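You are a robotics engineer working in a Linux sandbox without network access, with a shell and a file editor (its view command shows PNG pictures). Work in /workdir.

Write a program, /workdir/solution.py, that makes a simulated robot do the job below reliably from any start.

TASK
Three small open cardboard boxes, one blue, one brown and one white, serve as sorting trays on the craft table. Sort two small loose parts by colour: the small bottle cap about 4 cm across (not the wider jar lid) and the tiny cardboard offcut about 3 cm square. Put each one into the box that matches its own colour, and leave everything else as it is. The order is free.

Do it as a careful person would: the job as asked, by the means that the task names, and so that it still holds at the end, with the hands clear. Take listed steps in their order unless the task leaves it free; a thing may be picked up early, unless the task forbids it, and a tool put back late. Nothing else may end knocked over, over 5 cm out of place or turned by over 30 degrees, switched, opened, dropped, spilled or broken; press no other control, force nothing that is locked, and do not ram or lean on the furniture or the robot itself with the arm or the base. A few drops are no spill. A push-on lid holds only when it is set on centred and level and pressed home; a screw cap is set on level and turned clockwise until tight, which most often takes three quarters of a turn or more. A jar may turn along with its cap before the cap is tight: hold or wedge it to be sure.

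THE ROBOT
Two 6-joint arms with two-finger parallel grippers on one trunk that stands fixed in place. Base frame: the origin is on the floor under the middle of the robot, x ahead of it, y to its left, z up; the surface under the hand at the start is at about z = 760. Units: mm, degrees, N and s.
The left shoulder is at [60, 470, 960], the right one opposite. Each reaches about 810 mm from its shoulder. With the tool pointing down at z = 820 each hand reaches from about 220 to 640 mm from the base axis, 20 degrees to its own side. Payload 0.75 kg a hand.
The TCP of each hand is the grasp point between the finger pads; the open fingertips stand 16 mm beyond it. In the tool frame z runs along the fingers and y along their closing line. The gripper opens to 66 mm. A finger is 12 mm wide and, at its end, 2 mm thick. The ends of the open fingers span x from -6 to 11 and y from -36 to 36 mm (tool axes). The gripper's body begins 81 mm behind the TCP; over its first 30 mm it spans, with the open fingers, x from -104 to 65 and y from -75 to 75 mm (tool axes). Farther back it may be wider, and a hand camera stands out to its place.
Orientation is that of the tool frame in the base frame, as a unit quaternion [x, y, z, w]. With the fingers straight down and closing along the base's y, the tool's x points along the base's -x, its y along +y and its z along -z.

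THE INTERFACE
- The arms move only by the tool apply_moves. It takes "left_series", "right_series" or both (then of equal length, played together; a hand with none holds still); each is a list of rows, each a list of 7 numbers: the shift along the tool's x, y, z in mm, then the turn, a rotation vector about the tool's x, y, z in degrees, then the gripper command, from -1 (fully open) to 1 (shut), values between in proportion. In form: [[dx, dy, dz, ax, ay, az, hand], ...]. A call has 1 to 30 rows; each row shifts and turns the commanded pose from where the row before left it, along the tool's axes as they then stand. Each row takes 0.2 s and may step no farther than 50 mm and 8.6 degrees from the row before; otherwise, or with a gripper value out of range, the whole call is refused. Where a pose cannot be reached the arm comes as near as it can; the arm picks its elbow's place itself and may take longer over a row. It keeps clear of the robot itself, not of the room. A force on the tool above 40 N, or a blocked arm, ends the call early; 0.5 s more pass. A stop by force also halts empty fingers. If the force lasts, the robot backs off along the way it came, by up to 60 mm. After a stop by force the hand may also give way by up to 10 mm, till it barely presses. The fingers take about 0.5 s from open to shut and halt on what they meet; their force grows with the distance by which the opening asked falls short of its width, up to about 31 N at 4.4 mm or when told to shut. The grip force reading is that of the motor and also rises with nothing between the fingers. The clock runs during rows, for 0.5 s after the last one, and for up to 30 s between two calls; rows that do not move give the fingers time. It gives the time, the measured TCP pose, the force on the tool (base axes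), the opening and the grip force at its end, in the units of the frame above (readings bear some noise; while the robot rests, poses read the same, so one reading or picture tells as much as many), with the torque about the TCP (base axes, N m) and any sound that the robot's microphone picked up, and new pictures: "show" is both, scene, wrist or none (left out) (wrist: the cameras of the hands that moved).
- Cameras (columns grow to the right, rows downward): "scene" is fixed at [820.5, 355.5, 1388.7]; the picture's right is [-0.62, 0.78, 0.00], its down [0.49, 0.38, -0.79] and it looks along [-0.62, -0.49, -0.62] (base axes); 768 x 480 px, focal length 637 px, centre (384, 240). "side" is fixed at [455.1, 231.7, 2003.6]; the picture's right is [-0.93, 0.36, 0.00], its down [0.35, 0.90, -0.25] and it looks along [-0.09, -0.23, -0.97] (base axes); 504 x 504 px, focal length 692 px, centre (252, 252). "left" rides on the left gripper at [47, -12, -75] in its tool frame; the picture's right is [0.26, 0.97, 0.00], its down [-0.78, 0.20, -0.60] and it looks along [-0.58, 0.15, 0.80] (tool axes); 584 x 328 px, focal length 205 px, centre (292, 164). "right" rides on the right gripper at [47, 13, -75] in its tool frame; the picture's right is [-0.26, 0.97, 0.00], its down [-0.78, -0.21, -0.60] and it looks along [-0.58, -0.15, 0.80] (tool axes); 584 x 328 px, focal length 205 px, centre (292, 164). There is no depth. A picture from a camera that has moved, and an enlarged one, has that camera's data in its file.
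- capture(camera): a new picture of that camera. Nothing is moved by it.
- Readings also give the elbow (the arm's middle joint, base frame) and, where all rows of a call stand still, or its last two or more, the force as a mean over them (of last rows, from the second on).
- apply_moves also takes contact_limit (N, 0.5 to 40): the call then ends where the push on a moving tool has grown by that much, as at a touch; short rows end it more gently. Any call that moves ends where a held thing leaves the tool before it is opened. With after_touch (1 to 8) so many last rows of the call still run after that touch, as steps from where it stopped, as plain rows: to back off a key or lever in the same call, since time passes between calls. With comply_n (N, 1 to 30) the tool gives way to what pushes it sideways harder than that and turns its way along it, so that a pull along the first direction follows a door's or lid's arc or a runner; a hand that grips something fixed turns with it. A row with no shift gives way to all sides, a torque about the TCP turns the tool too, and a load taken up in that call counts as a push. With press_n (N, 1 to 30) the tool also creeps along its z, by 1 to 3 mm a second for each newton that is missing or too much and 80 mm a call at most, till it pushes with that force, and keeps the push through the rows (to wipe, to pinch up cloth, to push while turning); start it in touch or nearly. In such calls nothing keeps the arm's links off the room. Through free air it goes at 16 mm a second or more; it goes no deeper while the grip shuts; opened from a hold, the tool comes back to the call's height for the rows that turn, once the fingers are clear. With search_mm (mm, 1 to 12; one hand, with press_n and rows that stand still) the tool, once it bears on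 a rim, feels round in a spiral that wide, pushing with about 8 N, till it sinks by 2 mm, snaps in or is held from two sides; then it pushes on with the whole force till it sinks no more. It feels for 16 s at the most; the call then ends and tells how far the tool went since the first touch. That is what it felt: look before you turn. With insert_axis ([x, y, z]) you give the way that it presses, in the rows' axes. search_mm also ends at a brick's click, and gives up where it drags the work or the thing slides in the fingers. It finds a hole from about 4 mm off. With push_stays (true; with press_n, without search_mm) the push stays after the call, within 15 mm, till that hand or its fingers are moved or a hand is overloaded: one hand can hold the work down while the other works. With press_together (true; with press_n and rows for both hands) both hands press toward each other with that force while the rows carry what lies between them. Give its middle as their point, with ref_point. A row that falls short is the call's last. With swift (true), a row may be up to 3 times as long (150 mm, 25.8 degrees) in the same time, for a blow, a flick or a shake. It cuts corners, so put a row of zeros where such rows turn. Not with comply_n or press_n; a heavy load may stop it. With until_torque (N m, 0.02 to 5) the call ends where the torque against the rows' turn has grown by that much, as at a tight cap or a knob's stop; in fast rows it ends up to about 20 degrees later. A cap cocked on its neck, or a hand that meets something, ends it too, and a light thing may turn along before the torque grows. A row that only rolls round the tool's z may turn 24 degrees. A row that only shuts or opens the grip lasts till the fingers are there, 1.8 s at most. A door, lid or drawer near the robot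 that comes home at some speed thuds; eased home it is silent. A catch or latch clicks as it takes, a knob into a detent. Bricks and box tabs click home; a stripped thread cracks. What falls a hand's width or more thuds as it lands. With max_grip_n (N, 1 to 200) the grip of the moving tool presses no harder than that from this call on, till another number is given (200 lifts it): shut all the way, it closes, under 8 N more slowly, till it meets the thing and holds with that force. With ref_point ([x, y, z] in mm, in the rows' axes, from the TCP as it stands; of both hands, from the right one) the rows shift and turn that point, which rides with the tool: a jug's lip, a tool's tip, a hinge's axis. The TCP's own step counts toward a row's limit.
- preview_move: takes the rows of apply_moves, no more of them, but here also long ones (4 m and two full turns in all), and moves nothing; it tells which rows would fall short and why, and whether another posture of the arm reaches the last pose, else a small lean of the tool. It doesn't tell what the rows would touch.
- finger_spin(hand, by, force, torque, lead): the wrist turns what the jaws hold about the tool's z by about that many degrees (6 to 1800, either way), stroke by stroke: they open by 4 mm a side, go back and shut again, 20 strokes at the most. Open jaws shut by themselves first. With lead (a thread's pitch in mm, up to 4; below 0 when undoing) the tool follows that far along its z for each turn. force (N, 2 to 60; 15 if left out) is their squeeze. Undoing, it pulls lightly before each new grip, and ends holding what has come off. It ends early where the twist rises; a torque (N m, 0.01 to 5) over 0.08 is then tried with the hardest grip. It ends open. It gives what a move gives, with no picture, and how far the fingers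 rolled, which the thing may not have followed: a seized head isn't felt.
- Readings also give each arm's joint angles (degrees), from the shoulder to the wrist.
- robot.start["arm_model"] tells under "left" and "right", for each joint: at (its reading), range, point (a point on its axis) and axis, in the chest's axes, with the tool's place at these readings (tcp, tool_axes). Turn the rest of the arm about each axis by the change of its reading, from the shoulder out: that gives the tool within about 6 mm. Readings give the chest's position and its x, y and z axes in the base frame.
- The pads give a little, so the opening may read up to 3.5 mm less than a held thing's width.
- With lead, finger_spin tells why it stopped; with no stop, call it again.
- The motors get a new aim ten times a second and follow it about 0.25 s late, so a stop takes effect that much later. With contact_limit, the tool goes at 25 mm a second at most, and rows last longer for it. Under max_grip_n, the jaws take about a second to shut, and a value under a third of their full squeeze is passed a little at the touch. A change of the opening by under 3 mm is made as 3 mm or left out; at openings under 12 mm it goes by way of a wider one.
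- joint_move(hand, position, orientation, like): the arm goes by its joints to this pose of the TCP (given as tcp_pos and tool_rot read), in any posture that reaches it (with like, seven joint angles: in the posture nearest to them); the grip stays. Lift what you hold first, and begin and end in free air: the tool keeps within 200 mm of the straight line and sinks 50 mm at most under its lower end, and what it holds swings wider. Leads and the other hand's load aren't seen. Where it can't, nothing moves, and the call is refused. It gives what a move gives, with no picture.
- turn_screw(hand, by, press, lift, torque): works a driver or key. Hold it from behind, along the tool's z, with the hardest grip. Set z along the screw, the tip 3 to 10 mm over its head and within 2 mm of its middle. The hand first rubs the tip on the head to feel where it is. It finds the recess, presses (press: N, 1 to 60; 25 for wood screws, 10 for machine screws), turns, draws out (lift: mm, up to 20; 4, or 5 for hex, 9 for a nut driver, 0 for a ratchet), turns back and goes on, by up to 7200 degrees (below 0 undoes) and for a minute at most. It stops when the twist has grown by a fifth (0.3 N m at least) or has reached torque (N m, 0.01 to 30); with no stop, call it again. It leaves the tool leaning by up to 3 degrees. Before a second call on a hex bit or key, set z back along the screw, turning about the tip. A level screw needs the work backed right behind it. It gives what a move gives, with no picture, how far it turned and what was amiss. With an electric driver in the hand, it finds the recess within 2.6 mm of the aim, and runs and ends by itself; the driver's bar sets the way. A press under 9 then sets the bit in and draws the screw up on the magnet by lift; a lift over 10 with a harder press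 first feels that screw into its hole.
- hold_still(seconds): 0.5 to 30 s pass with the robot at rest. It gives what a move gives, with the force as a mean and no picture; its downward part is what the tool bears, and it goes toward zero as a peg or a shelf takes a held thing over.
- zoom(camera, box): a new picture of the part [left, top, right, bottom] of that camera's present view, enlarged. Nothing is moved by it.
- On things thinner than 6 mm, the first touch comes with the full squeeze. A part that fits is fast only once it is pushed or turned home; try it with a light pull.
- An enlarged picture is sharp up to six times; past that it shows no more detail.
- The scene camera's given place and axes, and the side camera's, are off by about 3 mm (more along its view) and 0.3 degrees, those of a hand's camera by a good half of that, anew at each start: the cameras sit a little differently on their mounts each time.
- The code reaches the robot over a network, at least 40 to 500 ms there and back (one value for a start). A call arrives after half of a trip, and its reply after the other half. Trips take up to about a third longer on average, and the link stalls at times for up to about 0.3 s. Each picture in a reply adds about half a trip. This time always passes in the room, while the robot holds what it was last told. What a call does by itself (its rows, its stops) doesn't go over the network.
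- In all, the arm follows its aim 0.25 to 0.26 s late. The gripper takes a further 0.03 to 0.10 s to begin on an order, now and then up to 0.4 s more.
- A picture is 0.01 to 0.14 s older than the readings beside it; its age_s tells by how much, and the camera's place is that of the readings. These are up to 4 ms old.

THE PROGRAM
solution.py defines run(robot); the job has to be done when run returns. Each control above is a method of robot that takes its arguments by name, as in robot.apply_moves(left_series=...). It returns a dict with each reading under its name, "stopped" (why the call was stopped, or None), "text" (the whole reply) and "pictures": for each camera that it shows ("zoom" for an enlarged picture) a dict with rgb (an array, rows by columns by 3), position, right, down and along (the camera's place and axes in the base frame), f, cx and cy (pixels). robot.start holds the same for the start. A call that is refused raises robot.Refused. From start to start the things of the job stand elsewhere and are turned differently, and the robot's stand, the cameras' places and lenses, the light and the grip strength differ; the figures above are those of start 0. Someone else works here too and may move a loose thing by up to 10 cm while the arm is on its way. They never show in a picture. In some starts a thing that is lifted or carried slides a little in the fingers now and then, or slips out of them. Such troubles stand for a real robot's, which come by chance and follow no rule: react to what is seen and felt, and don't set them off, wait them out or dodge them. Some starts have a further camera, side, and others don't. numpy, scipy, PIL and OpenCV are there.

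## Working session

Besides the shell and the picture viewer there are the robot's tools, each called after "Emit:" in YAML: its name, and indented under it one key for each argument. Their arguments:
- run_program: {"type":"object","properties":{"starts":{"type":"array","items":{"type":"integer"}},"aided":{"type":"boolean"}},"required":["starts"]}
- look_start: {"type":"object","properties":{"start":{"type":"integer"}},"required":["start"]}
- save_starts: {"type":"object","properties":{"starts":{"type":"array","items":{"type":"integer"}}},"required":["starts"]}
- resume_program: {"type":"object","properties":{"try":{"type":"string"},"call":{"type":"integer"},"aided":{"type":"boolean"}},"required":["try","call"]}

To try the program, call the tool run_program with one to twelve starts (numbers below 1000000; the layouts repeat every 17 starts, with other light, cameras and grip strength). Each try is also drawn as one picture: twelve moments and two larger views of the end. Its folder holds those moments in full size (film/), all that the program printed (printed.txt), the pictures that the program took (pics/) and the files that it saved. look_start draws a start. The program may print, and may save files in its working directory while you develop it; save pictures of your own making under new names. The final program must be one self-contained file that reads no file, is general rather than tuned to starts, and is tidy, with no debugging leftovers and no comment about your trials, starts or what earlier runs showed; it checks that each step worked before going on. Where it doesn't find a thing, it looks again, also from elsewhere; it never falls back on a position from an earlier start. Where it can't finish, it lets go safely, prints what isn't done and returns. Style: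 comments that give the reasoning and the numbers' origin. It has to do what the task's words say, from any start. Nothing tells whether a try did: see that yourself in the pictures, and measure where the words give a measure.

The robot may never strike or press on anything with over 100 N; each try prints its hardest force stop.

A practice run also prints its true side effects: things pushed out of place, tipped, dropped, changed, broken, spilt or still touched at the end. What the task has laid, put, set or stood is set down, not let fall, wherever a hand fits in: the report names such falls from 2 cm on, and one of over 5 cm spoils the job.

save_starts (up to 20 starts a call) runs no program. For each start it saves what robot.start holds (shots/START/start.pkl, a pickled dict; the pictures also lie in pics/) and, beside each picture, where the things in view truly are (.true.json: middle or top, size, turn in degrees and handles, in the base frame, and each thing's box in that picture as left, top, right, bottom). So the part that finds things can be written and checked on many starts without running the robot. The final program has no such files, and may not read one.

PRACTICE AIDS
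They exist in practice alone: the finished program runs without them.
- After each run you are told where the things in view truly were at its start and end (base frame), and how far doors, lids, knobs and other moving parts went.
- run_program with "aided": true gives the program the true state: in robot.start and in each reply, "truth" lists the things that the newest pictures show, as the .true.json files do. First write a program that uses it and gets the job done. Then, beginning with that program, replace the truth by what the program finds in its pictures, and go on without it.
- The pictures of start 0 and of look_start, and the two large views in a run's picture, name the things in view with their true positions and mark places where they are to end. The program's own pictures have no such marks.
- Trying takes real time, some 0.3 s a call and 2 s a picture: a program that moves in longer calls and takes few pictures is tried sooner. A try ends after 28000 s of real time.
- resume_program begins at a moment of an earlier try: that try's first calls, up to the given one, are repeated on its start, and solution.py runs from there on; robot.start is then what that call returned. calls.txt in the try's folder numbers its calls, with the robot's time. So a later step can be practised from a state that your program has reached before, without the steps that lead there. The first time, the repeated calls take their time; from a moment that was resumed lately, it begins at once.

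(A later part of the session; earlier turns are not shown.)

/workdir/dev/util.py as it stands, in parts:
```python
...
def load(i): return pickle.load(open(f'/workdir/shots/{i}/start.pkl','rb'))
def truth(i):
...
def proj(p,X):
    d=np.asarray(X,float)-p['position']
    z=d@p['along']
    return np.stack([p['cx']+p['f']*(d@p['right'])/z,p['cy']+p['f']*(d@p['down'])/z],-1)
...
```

View /workdir/dev/m0.png

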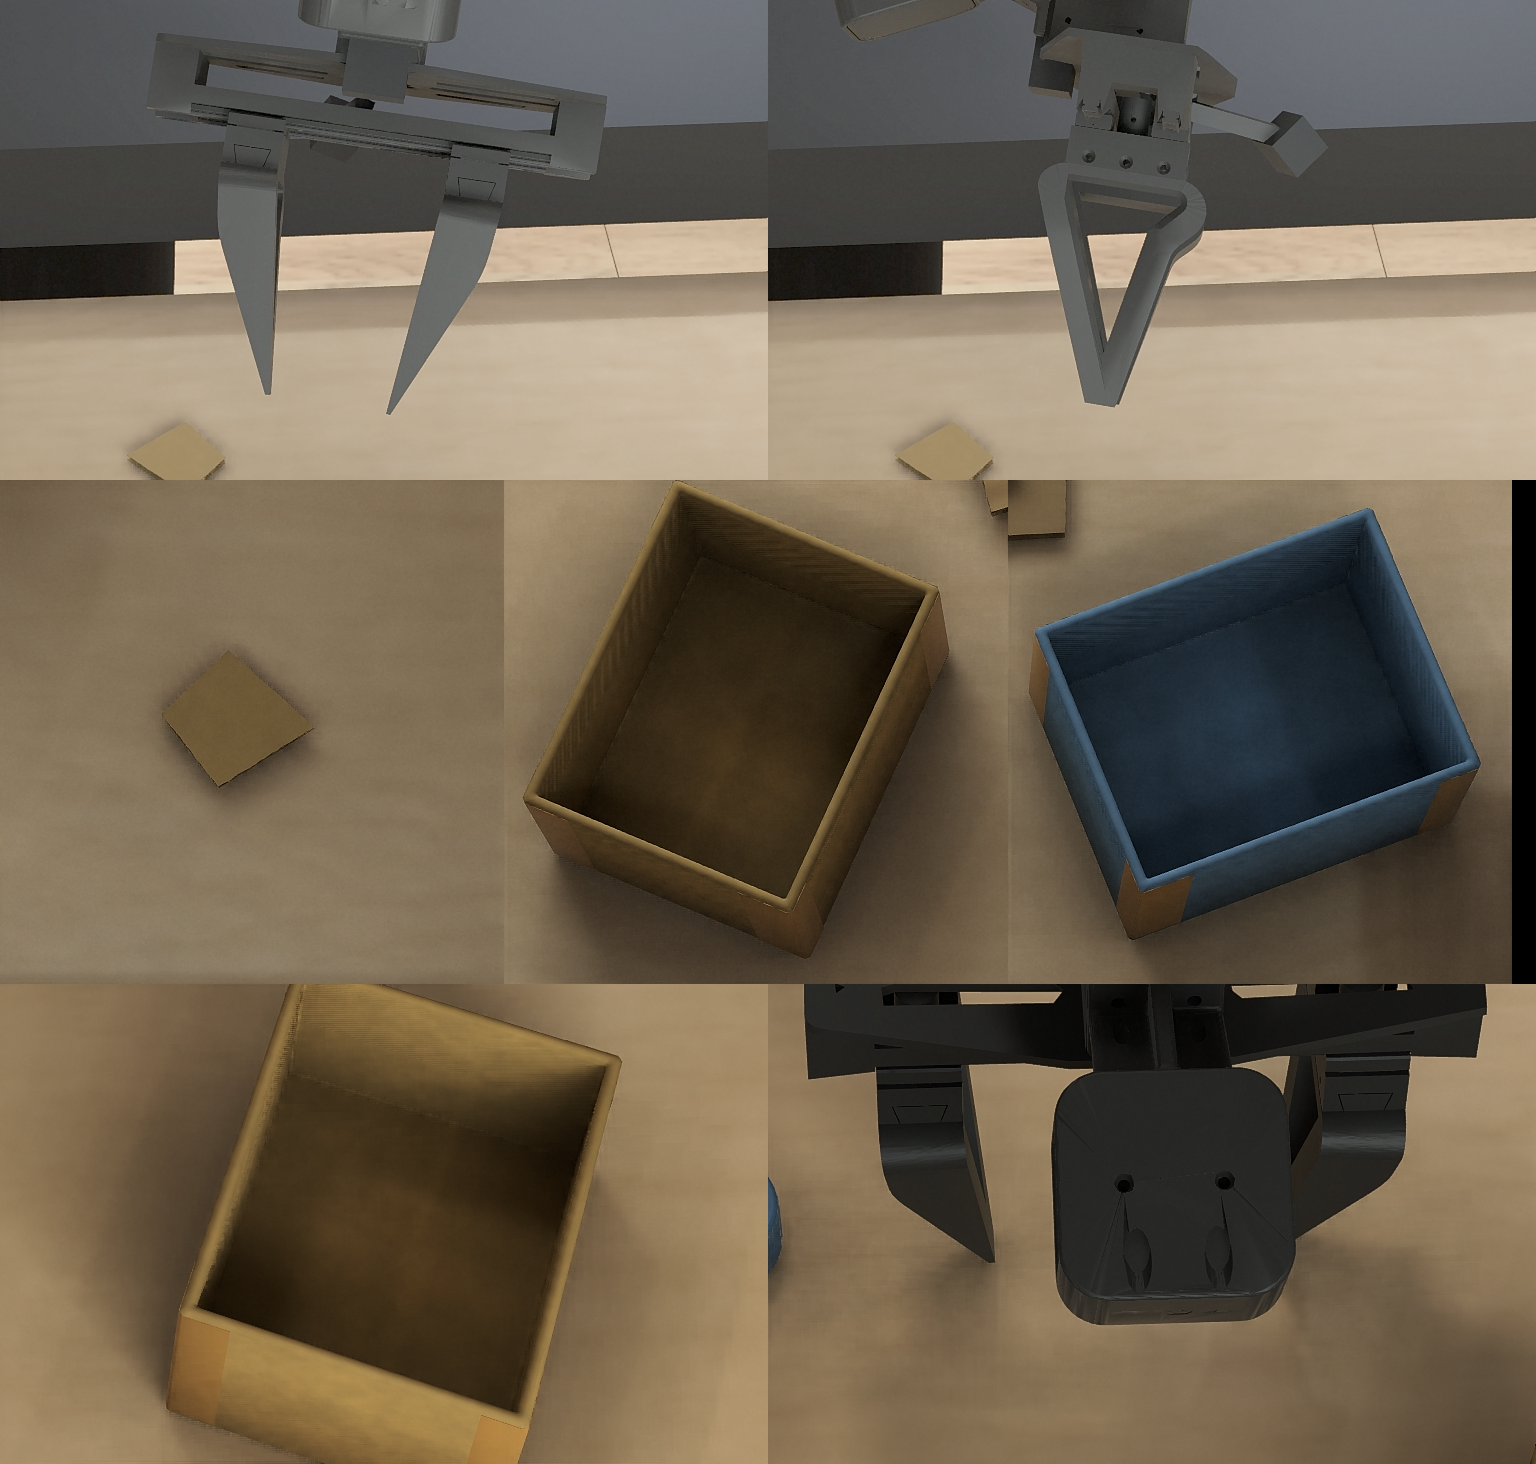

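```bash
cd /workdir; cat >> dev/util.py <<'E'
def rect(p,x0,x1,y0,y1,z,s,img=None):
    X,Y=np.meshgrid(np.arange(x0,x1,s),np.arange(y1,y0,-s))
    u=proj(p,np.stack([X,Y,np.full_like(X,z,dtype=float)],-1)).astype(np.float32)-0.5
    return cv2.remap(p['rgb'] if img is None else img,u[...,0],u[...,1],cv2.INTER_LINEAR)
E
cat > dev/t1.py <<'E'
import sys; sys.path.insert(0,'dev')
from util import *
tiles=[]
for i in [0,1,3,5,9,10,11,12,14,16,18,22]:
    p=load(i)['pictures']['scene']
    im=rect(p,220,620,-330,230,762,1.6)
    f=cv2.GaussianBlur(im.astype(np.float32),(0,0),1)+8
    l=np.log(f)
    a=l[...,0]-l[...,1]; b=l[...,1]-l[...,2]
    m=im.sum(-1)>150
    a-=np.median(a[m]); b-=np.median(b[m])
    v=np.clip(128+(b-a)*500,0,255).astype(np.uint8)
    v2=np.clip(128+(b)*500,0,255).astype(np.uint8)
    tiles.append(np.hstack([im,np.dstack([v]*3)]))
cv2.imwrite('dev/m0.png',np.vstack([np.hstack(tiles[i:i+3]) for i in range(0,12,3)])[...,::-1])
L=dict(pickle.load(open('runs/004_start19/log.pkl','rb')))
p=L['zs cardboard offcut']['pictures']['zoom']
im=rect(p,265,325,34,94,764,0.1).astype(np.float32)
l=np.log(cv2.GaussianBlur(im,(0,0),3)+5); b=l[...,1]-l[...,2]
t=(np.median(b[280:320,280:320])+np.median(b[:50]))/2
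c=max(cv2.findContours((b>t).astype(np.uint8),cv2.RETR_EXTERNAL,cv2.CHAIN_APPROX_NONE)[0],key=cv2.contourArea)
for e in (4,8,15):
    q=cv2.approxPolyDP(c,e,True)[:,0]*0.1; q=np.stack([265+q[:,0]-295,94-q[:,1]-64],1)
    a=np.radians(133);R=np.array([[np.cos(a),-np.sin(a)],[np.sin(a),np.cos(a)]]); q=q@R
    d=np.roll(q,-1,0)-q
    print(np.round(q,1).tolist(),np.round(np.hypot(*d.T),1),np.round(np.degrees(np.arctan2(d[:,1],d[:,0]))))
E
python3 dev/t1.py
```

```text
[[14.3, -20.9], [14.9, -20.1], [15.9, -10.3], [16.7, 4.9], [-13.4, 10.6], [-13.0, -1.7], [-10.9, -21.1], [-3.6, -21.5]] [ 0.9  9.9 15.3 30.7 12.3 19.5  7.3 18. ] [ 53.  84.  87. 169. -88. -84.  -3.   2.]
[[14.3, -20.9], [16.7, 4.9], [-13.4, 10.6], [-10.9, -21.1]] [25.9 30.7 31.8 25.3] [ 85. 169. -86.   1.]
[[14.3, -20.9], [16.7, 4.9], [-13.4, 10.6], [-10.9, -21.1]] [25.9 30.7 31.8 25.3] [ 85. 169. -86.   1.]
```

View /workdir/dev/m0.png

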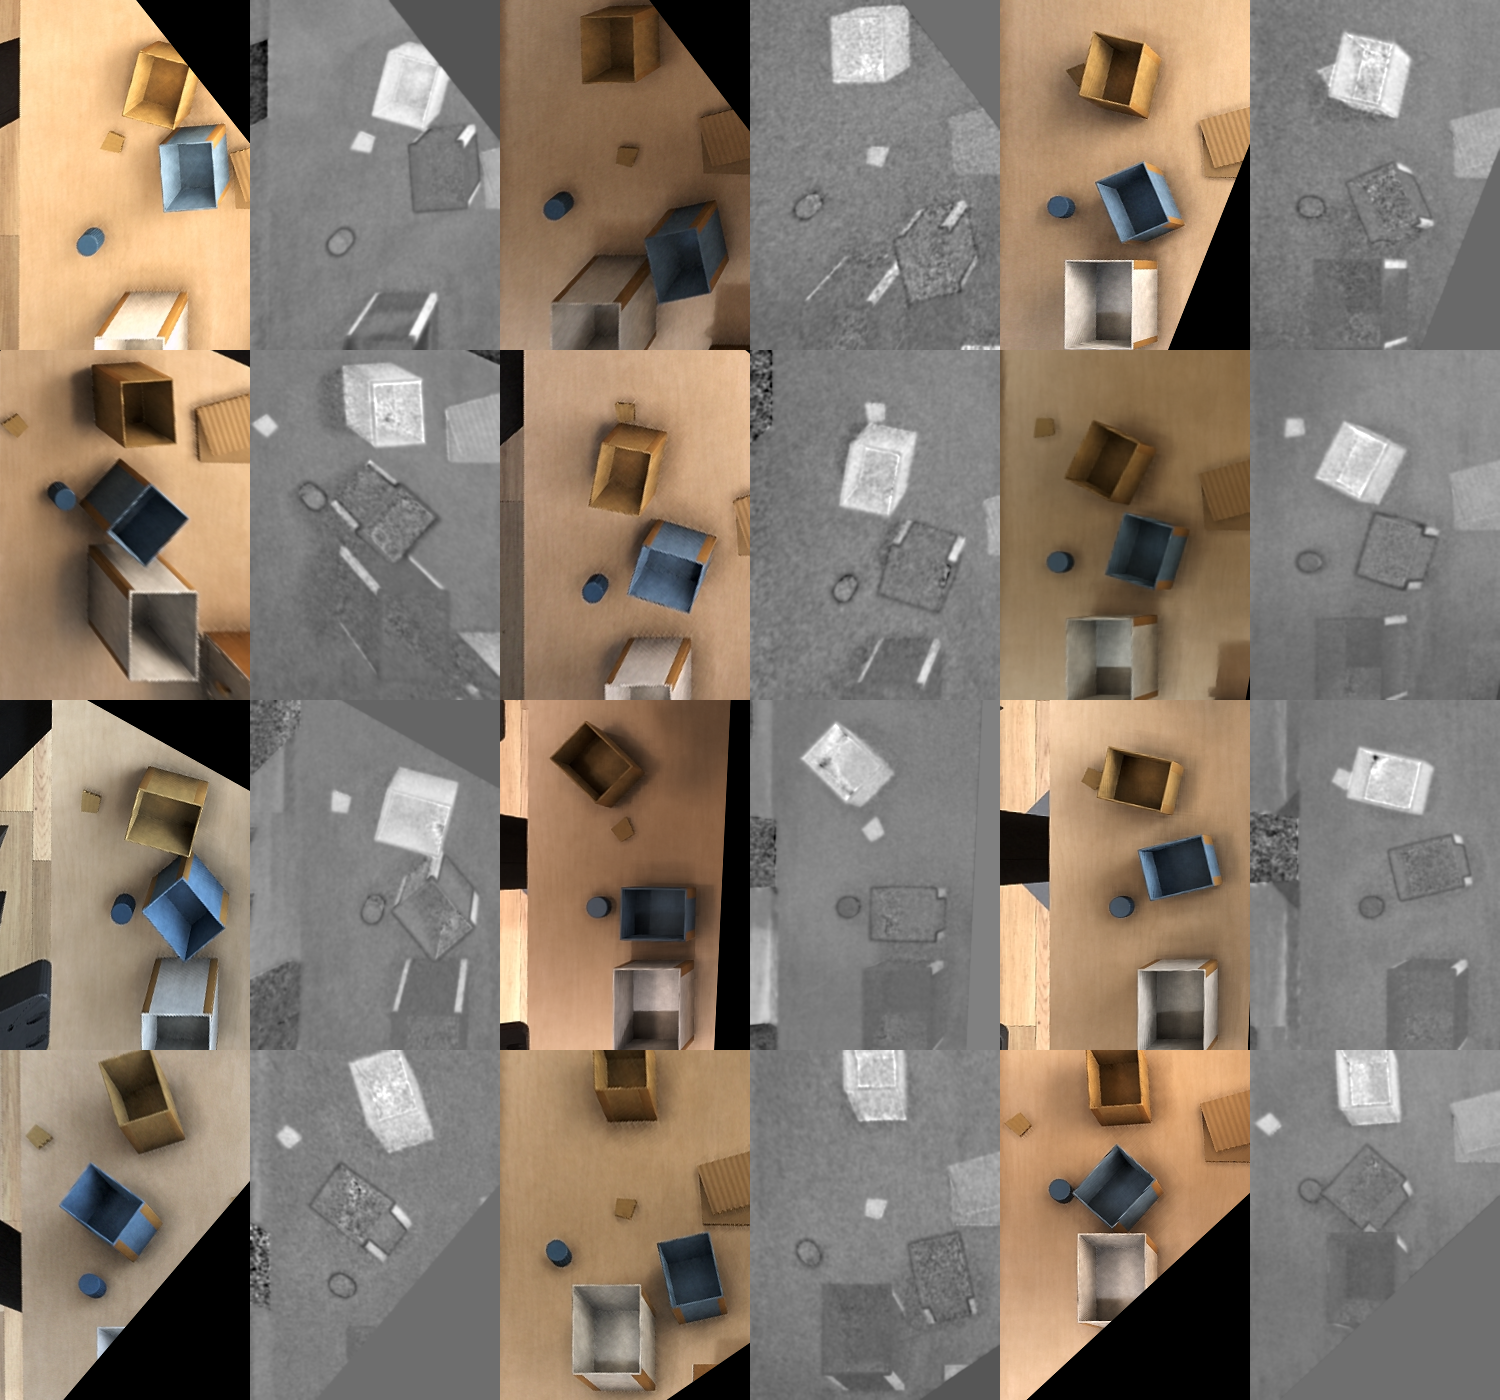

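Emit:
save_starts:
  starts: [100,101,102,103,104,105,106,107,108,109,110,111,112,113,114,115,116,117,118,119]

```text
shots/100: start.pkl, pics/000_scene.true.json, pics/000_right.true.json, pics/000_left.true.json, pics/000_side.true.json
shots/101: start.pkl, pics/000_scene.true.json, pics/000_right.true.json, pics/000_left.true.json, pics/000_side.true.json
shots/102: start.pkl, pics/000_scene.true.json, pics/000_right.true.json, pics/000_left.true.json, pics/000_side.true.json
shots/103: start.pkl, pics/000_scene.true.json, pics/000_right.true.json, pics/000_left.true.json, pics/000_side.true.json
shots/104: start.pkl, pics/000_scene.true.json, pics/000_right.true.json, pics/000_left.true.json, pics/000_side.true.json
shots/105: start.pkl, pics/000_scene.true.json, pics/000_right.true.json, pics/000_left.true.json, pics/000_side.true.json
shots/106: start.pkl, pics/000_scene.true.json, pics/000_right.true.json, pics/000_left.true.json, pics/000_side.true.json
shots/107: start.pkl, pics/000_scene.true.json, pics/000_right.true.json, pics/000_left.true.json, pics/000_side.true.json
shots/108: start.pkl, pics/000_scene.true.json, pics/000_right.true.json, pics/000_left.true.json, pics/000_side.true.json
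shots/109: start.pkl, pics/000_scene.true.json, pics/000_right.true.json, pics/000_left.true.json, pics/000_side.true.json
shots/110: start.pkl, pics/000_scene.true.json, pics/000_right.true.json, pics/000_left.true.json, pics/000_side.true.json
shots/111: start.pkl, pics/000_scene.true.json, pics/000_right.true.json, pics/000_left.true.json, pics/000_side.true.json
shots/112: start.pkl, pics/000_scene.true.json, pics/000_right.true.json, pics/000_left.true.json, pics/000_side.true.json
shots/113: start.pkl, pics/000_scene.true.json, pics/000_right.true.json, pics/000_left.true.json, pics/000_side.true.json
shots/114: start.pkl, pics/000_scene.true.json, pics/000_right.true.json, pics/000_left.true.json, pics/000_side.true.json
shots/115: start.pkl, pics/000_scene.true.json, pics/000_right.true.json, pics/000_left.true.json, pics/000_side.true.json
shots/116: start.pkl, pics/000_scene.true.json, pics/000_right.true.json, pics/000_left.true.json, pics/000_side.true.json
shots/117: start.pkl, pics/000_scene.true.json, pics/000_right.true.json, pics/000_left.true.json, pics/000_side.true.json
shots/118: start.pkl, pics/000_scene.true.json, pics/000_right.true.json, pics/000_left.true.json, pics/000_side.true.json
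shots/119: start.pkl, pics/000_scene.true.json, pics/000_right.true.json, pics/000_left.true.json, pics/000_side.true.json
```

Emit:
save_starts:
  starts: [120,121,122,123,124,125,126,127,128,129,130,131,132,133,134,135,136,137,138,139]

```text
shots/120: start.pkl, pics/000_scene.true.json, pics/000_right.true.json, pics/000_left.true.json, pics/000_side.true.json
shots/121: start.pkl, pics/000_scene.true.json, pics/000_right.true.json, pics/000_left.true.json, pics/000_side.true.json
shots/122: start.pkl, pics/000_scene.true.json, pics/000_right.true.json, pics/000_left.true.json, pics/000_side.true.json
shots/123: start.pkl, pics/000_scene.true.json, pics/000_right.true.json, pics/000_left.true.json, pics/000_side.true.json
shots/124: start.pkl, pics/000_scene.true.json, pics/000_right.true.json, pics/000_left.true.json, pics/000_side.true.json
shots/125: start.pkl, pics/000_scene.true.json, pics/000_right.true.json, pics/000_left.true.json, pics/000_side.true.json
shots/126: start.pkl, pics/000_scene.true.json, pics/000_right.true.json, pics/000_left.true.json, pics/000_side.true.json
shots/127: start.pkl, pics/000_scene.true.json, pics/000_right.true.json, pics/000_left.true.json, pics/000_side.true.json
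shots/128: start.pkl, pics/000_scene.true.json, pics/000_right.true.json, pics/000_left.true.json, pics/000_side.true.json
shots/129: start.pkl, pics/000_scene.true.json, pics/000_right.true.json, pics/000_left.true.json, pics/000_side.true.json
shots/130: start.pkl, pics/000_scene.true.json, pics/000_right.true.json, pics/000_left.true.json, pics/000_side.true.json
shots/131: start.pkl, pics/000_scene.true.json, pics/000_right.true.json, pics/000_left.true.json, pics/000_side.true.json
shots/132: start.pkl, pics/000_scene.true.json, pics/000_right.true.json, pics/000_left.true.json, pics/000_side.true.json
shots/133: start.pkl, pics/000_scene.true.json, pics/000_right.true.json, pics/000_left.true.json, pics/000_side.true.json
shots/134: start.pkl, pics/000_scene.true.json, pics/000_right.true.json, pics/000_left.true.json, pics/000_side.true.json
shots/135: start.pkl, pics/000_scene.true.json, pics/000_right.true.json, pics/000_left.true.json, pics/000_side.true.json
shots/136: start.pkl, pics/000_scene.true.json, pics/000_right.true.json, pics/000_left.true.json, pics/000_side.true.json
shots/137: start.pkl, pics/000_scene.true.json, pics/000_right.true.json, pics/000_left.true.json, pics/000_side.true.json
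shots/138: start.pkl, pics/000_scene.true.json, pics/000_right.true.json, pics/000_left.true.json, pics/000_side.true.json
shots/139: start.pkl, pics/000_scene.true.json, pics/000_right.true.json, pics/000_left.true.json, pics/000_side.true.json
```

```bash
cd /workdir; cat >> dev/util.py <<'E'
import os
def allstarts(): return sorted(int(d) for d in os.listdir('/workdir/shots'))
E
cat > dev/t2.py <<'E'
import sys; sys.path.insert(0,'dev')
from util import *
rows={}
ns=0
for i in allstarts():
    s=load(i); t=truth(i)
    ns+='side' not in s['pictures']
    for cam in ('scene','side'):
        if cam not in s['pictures']: continue
        p=s['pictures'][cam]
        l=np.log(cv2.GaussianBlur(p['rgb'].astype(np.float32),(0,0),1)+8)
        F=np.dstack([l.mean(-1),2*l[...,1]-l[...,0]-l[...,2],l[...,2]-l[...,0]])
        T=rect(p,300,550,-300,300,760,4,F).reshape(-1,3); T=T[T[:,0]>0]; T=T[T[:,0]>np.median(T[:,0])]
        ref=np.median(T,0); F-=ref
        rows.setdefault('ref',[]).append(ref)
        if cam=='side': continue
        for n,dz in [('cap',0),('cardboard offcut',2),('blue cardboard box',25),('brown cardboard box',25),('white cardboard box',35)]:
            c=np.array(t[n]['centre'])+[0,0,dz]; r=5 if dz<10 else 30
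            v=rect(p,c[0]-r,c[0]+r,c[1]-r,c[1]+r,c[2],2,F).reshape(-1,3); v=v[v[:,0]!=0]
            if len(v): rows.setdefault(n,[]).append(np.median(v,0))
print(len(allstarts()),'without side',ns)
for k,v in rows.items(): print(k,'\n',np.round(np.percentile(v,[0,5,25,50,75,95,100],axis=0).T,2))
E
python3 dev/t2.py
```

```text
77 without side 0
ref 
 [[ 4.56  4.72  4.91  4.99  5.1   5.31  5.4 ]
 [-0.03  0.02  0.04  0.06  0.08  0.12  0.22]
 [-0.61 -0.54 -0.46 -0.41 -0.35 -0.3  -0.21]]
cap 
 [[-0.89 -0.79 -0.7  -0.62 -0.54 -0.41 -0.37]
 [-0.18 -0.04 -0.02 -0.    0.01  0.03  0.04]
 [ 0.64  0.69  0.81  0.88  0.93  0.98  1.02]]
cardboard offcut 
 [[-0.94 -0.53 -0.4  -0.35 -0.27 -0.1  -0.03]
 [ 0.02  0.12  0.15  0.16  0.17  0.18  0.19]
 [-0.47 -0.33 -0.31 -0.29 -0.26 -0.2  -0.08]]
blue cardboard box 
 [[-1.56 -1.41 -1.25 -1.12 -1.   -0.79 -0.54]
 [-0.16 -0.03 -0.01 -0.01  0.    0.02  0.02]
 [ 0.6   0.73  0.75  0.79  0.82  0.86  0.89]]
brown cardboard box 
 [[-1.6  -1.45 -1.25 -1.11 -0.97 -0.72 -0.6 ]
 [ 0.01  0.14  0.16  0.16  0.18  0.2   0.21]
 [-0.67 -0.51 -0.45 -0.4  -0.34 -0.29 -0.27]]
white cardboard box 
 [[-1.89 -0.84 -0.57 -0.35 -0.19  0.03  0.14]
 [-0.18 -0.06 -0.04 -0.03 -0.03 -0.01  0.  ]
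 [ 0.14  0.2   0.26  0.31  0.34  0.42  0.45]]
```

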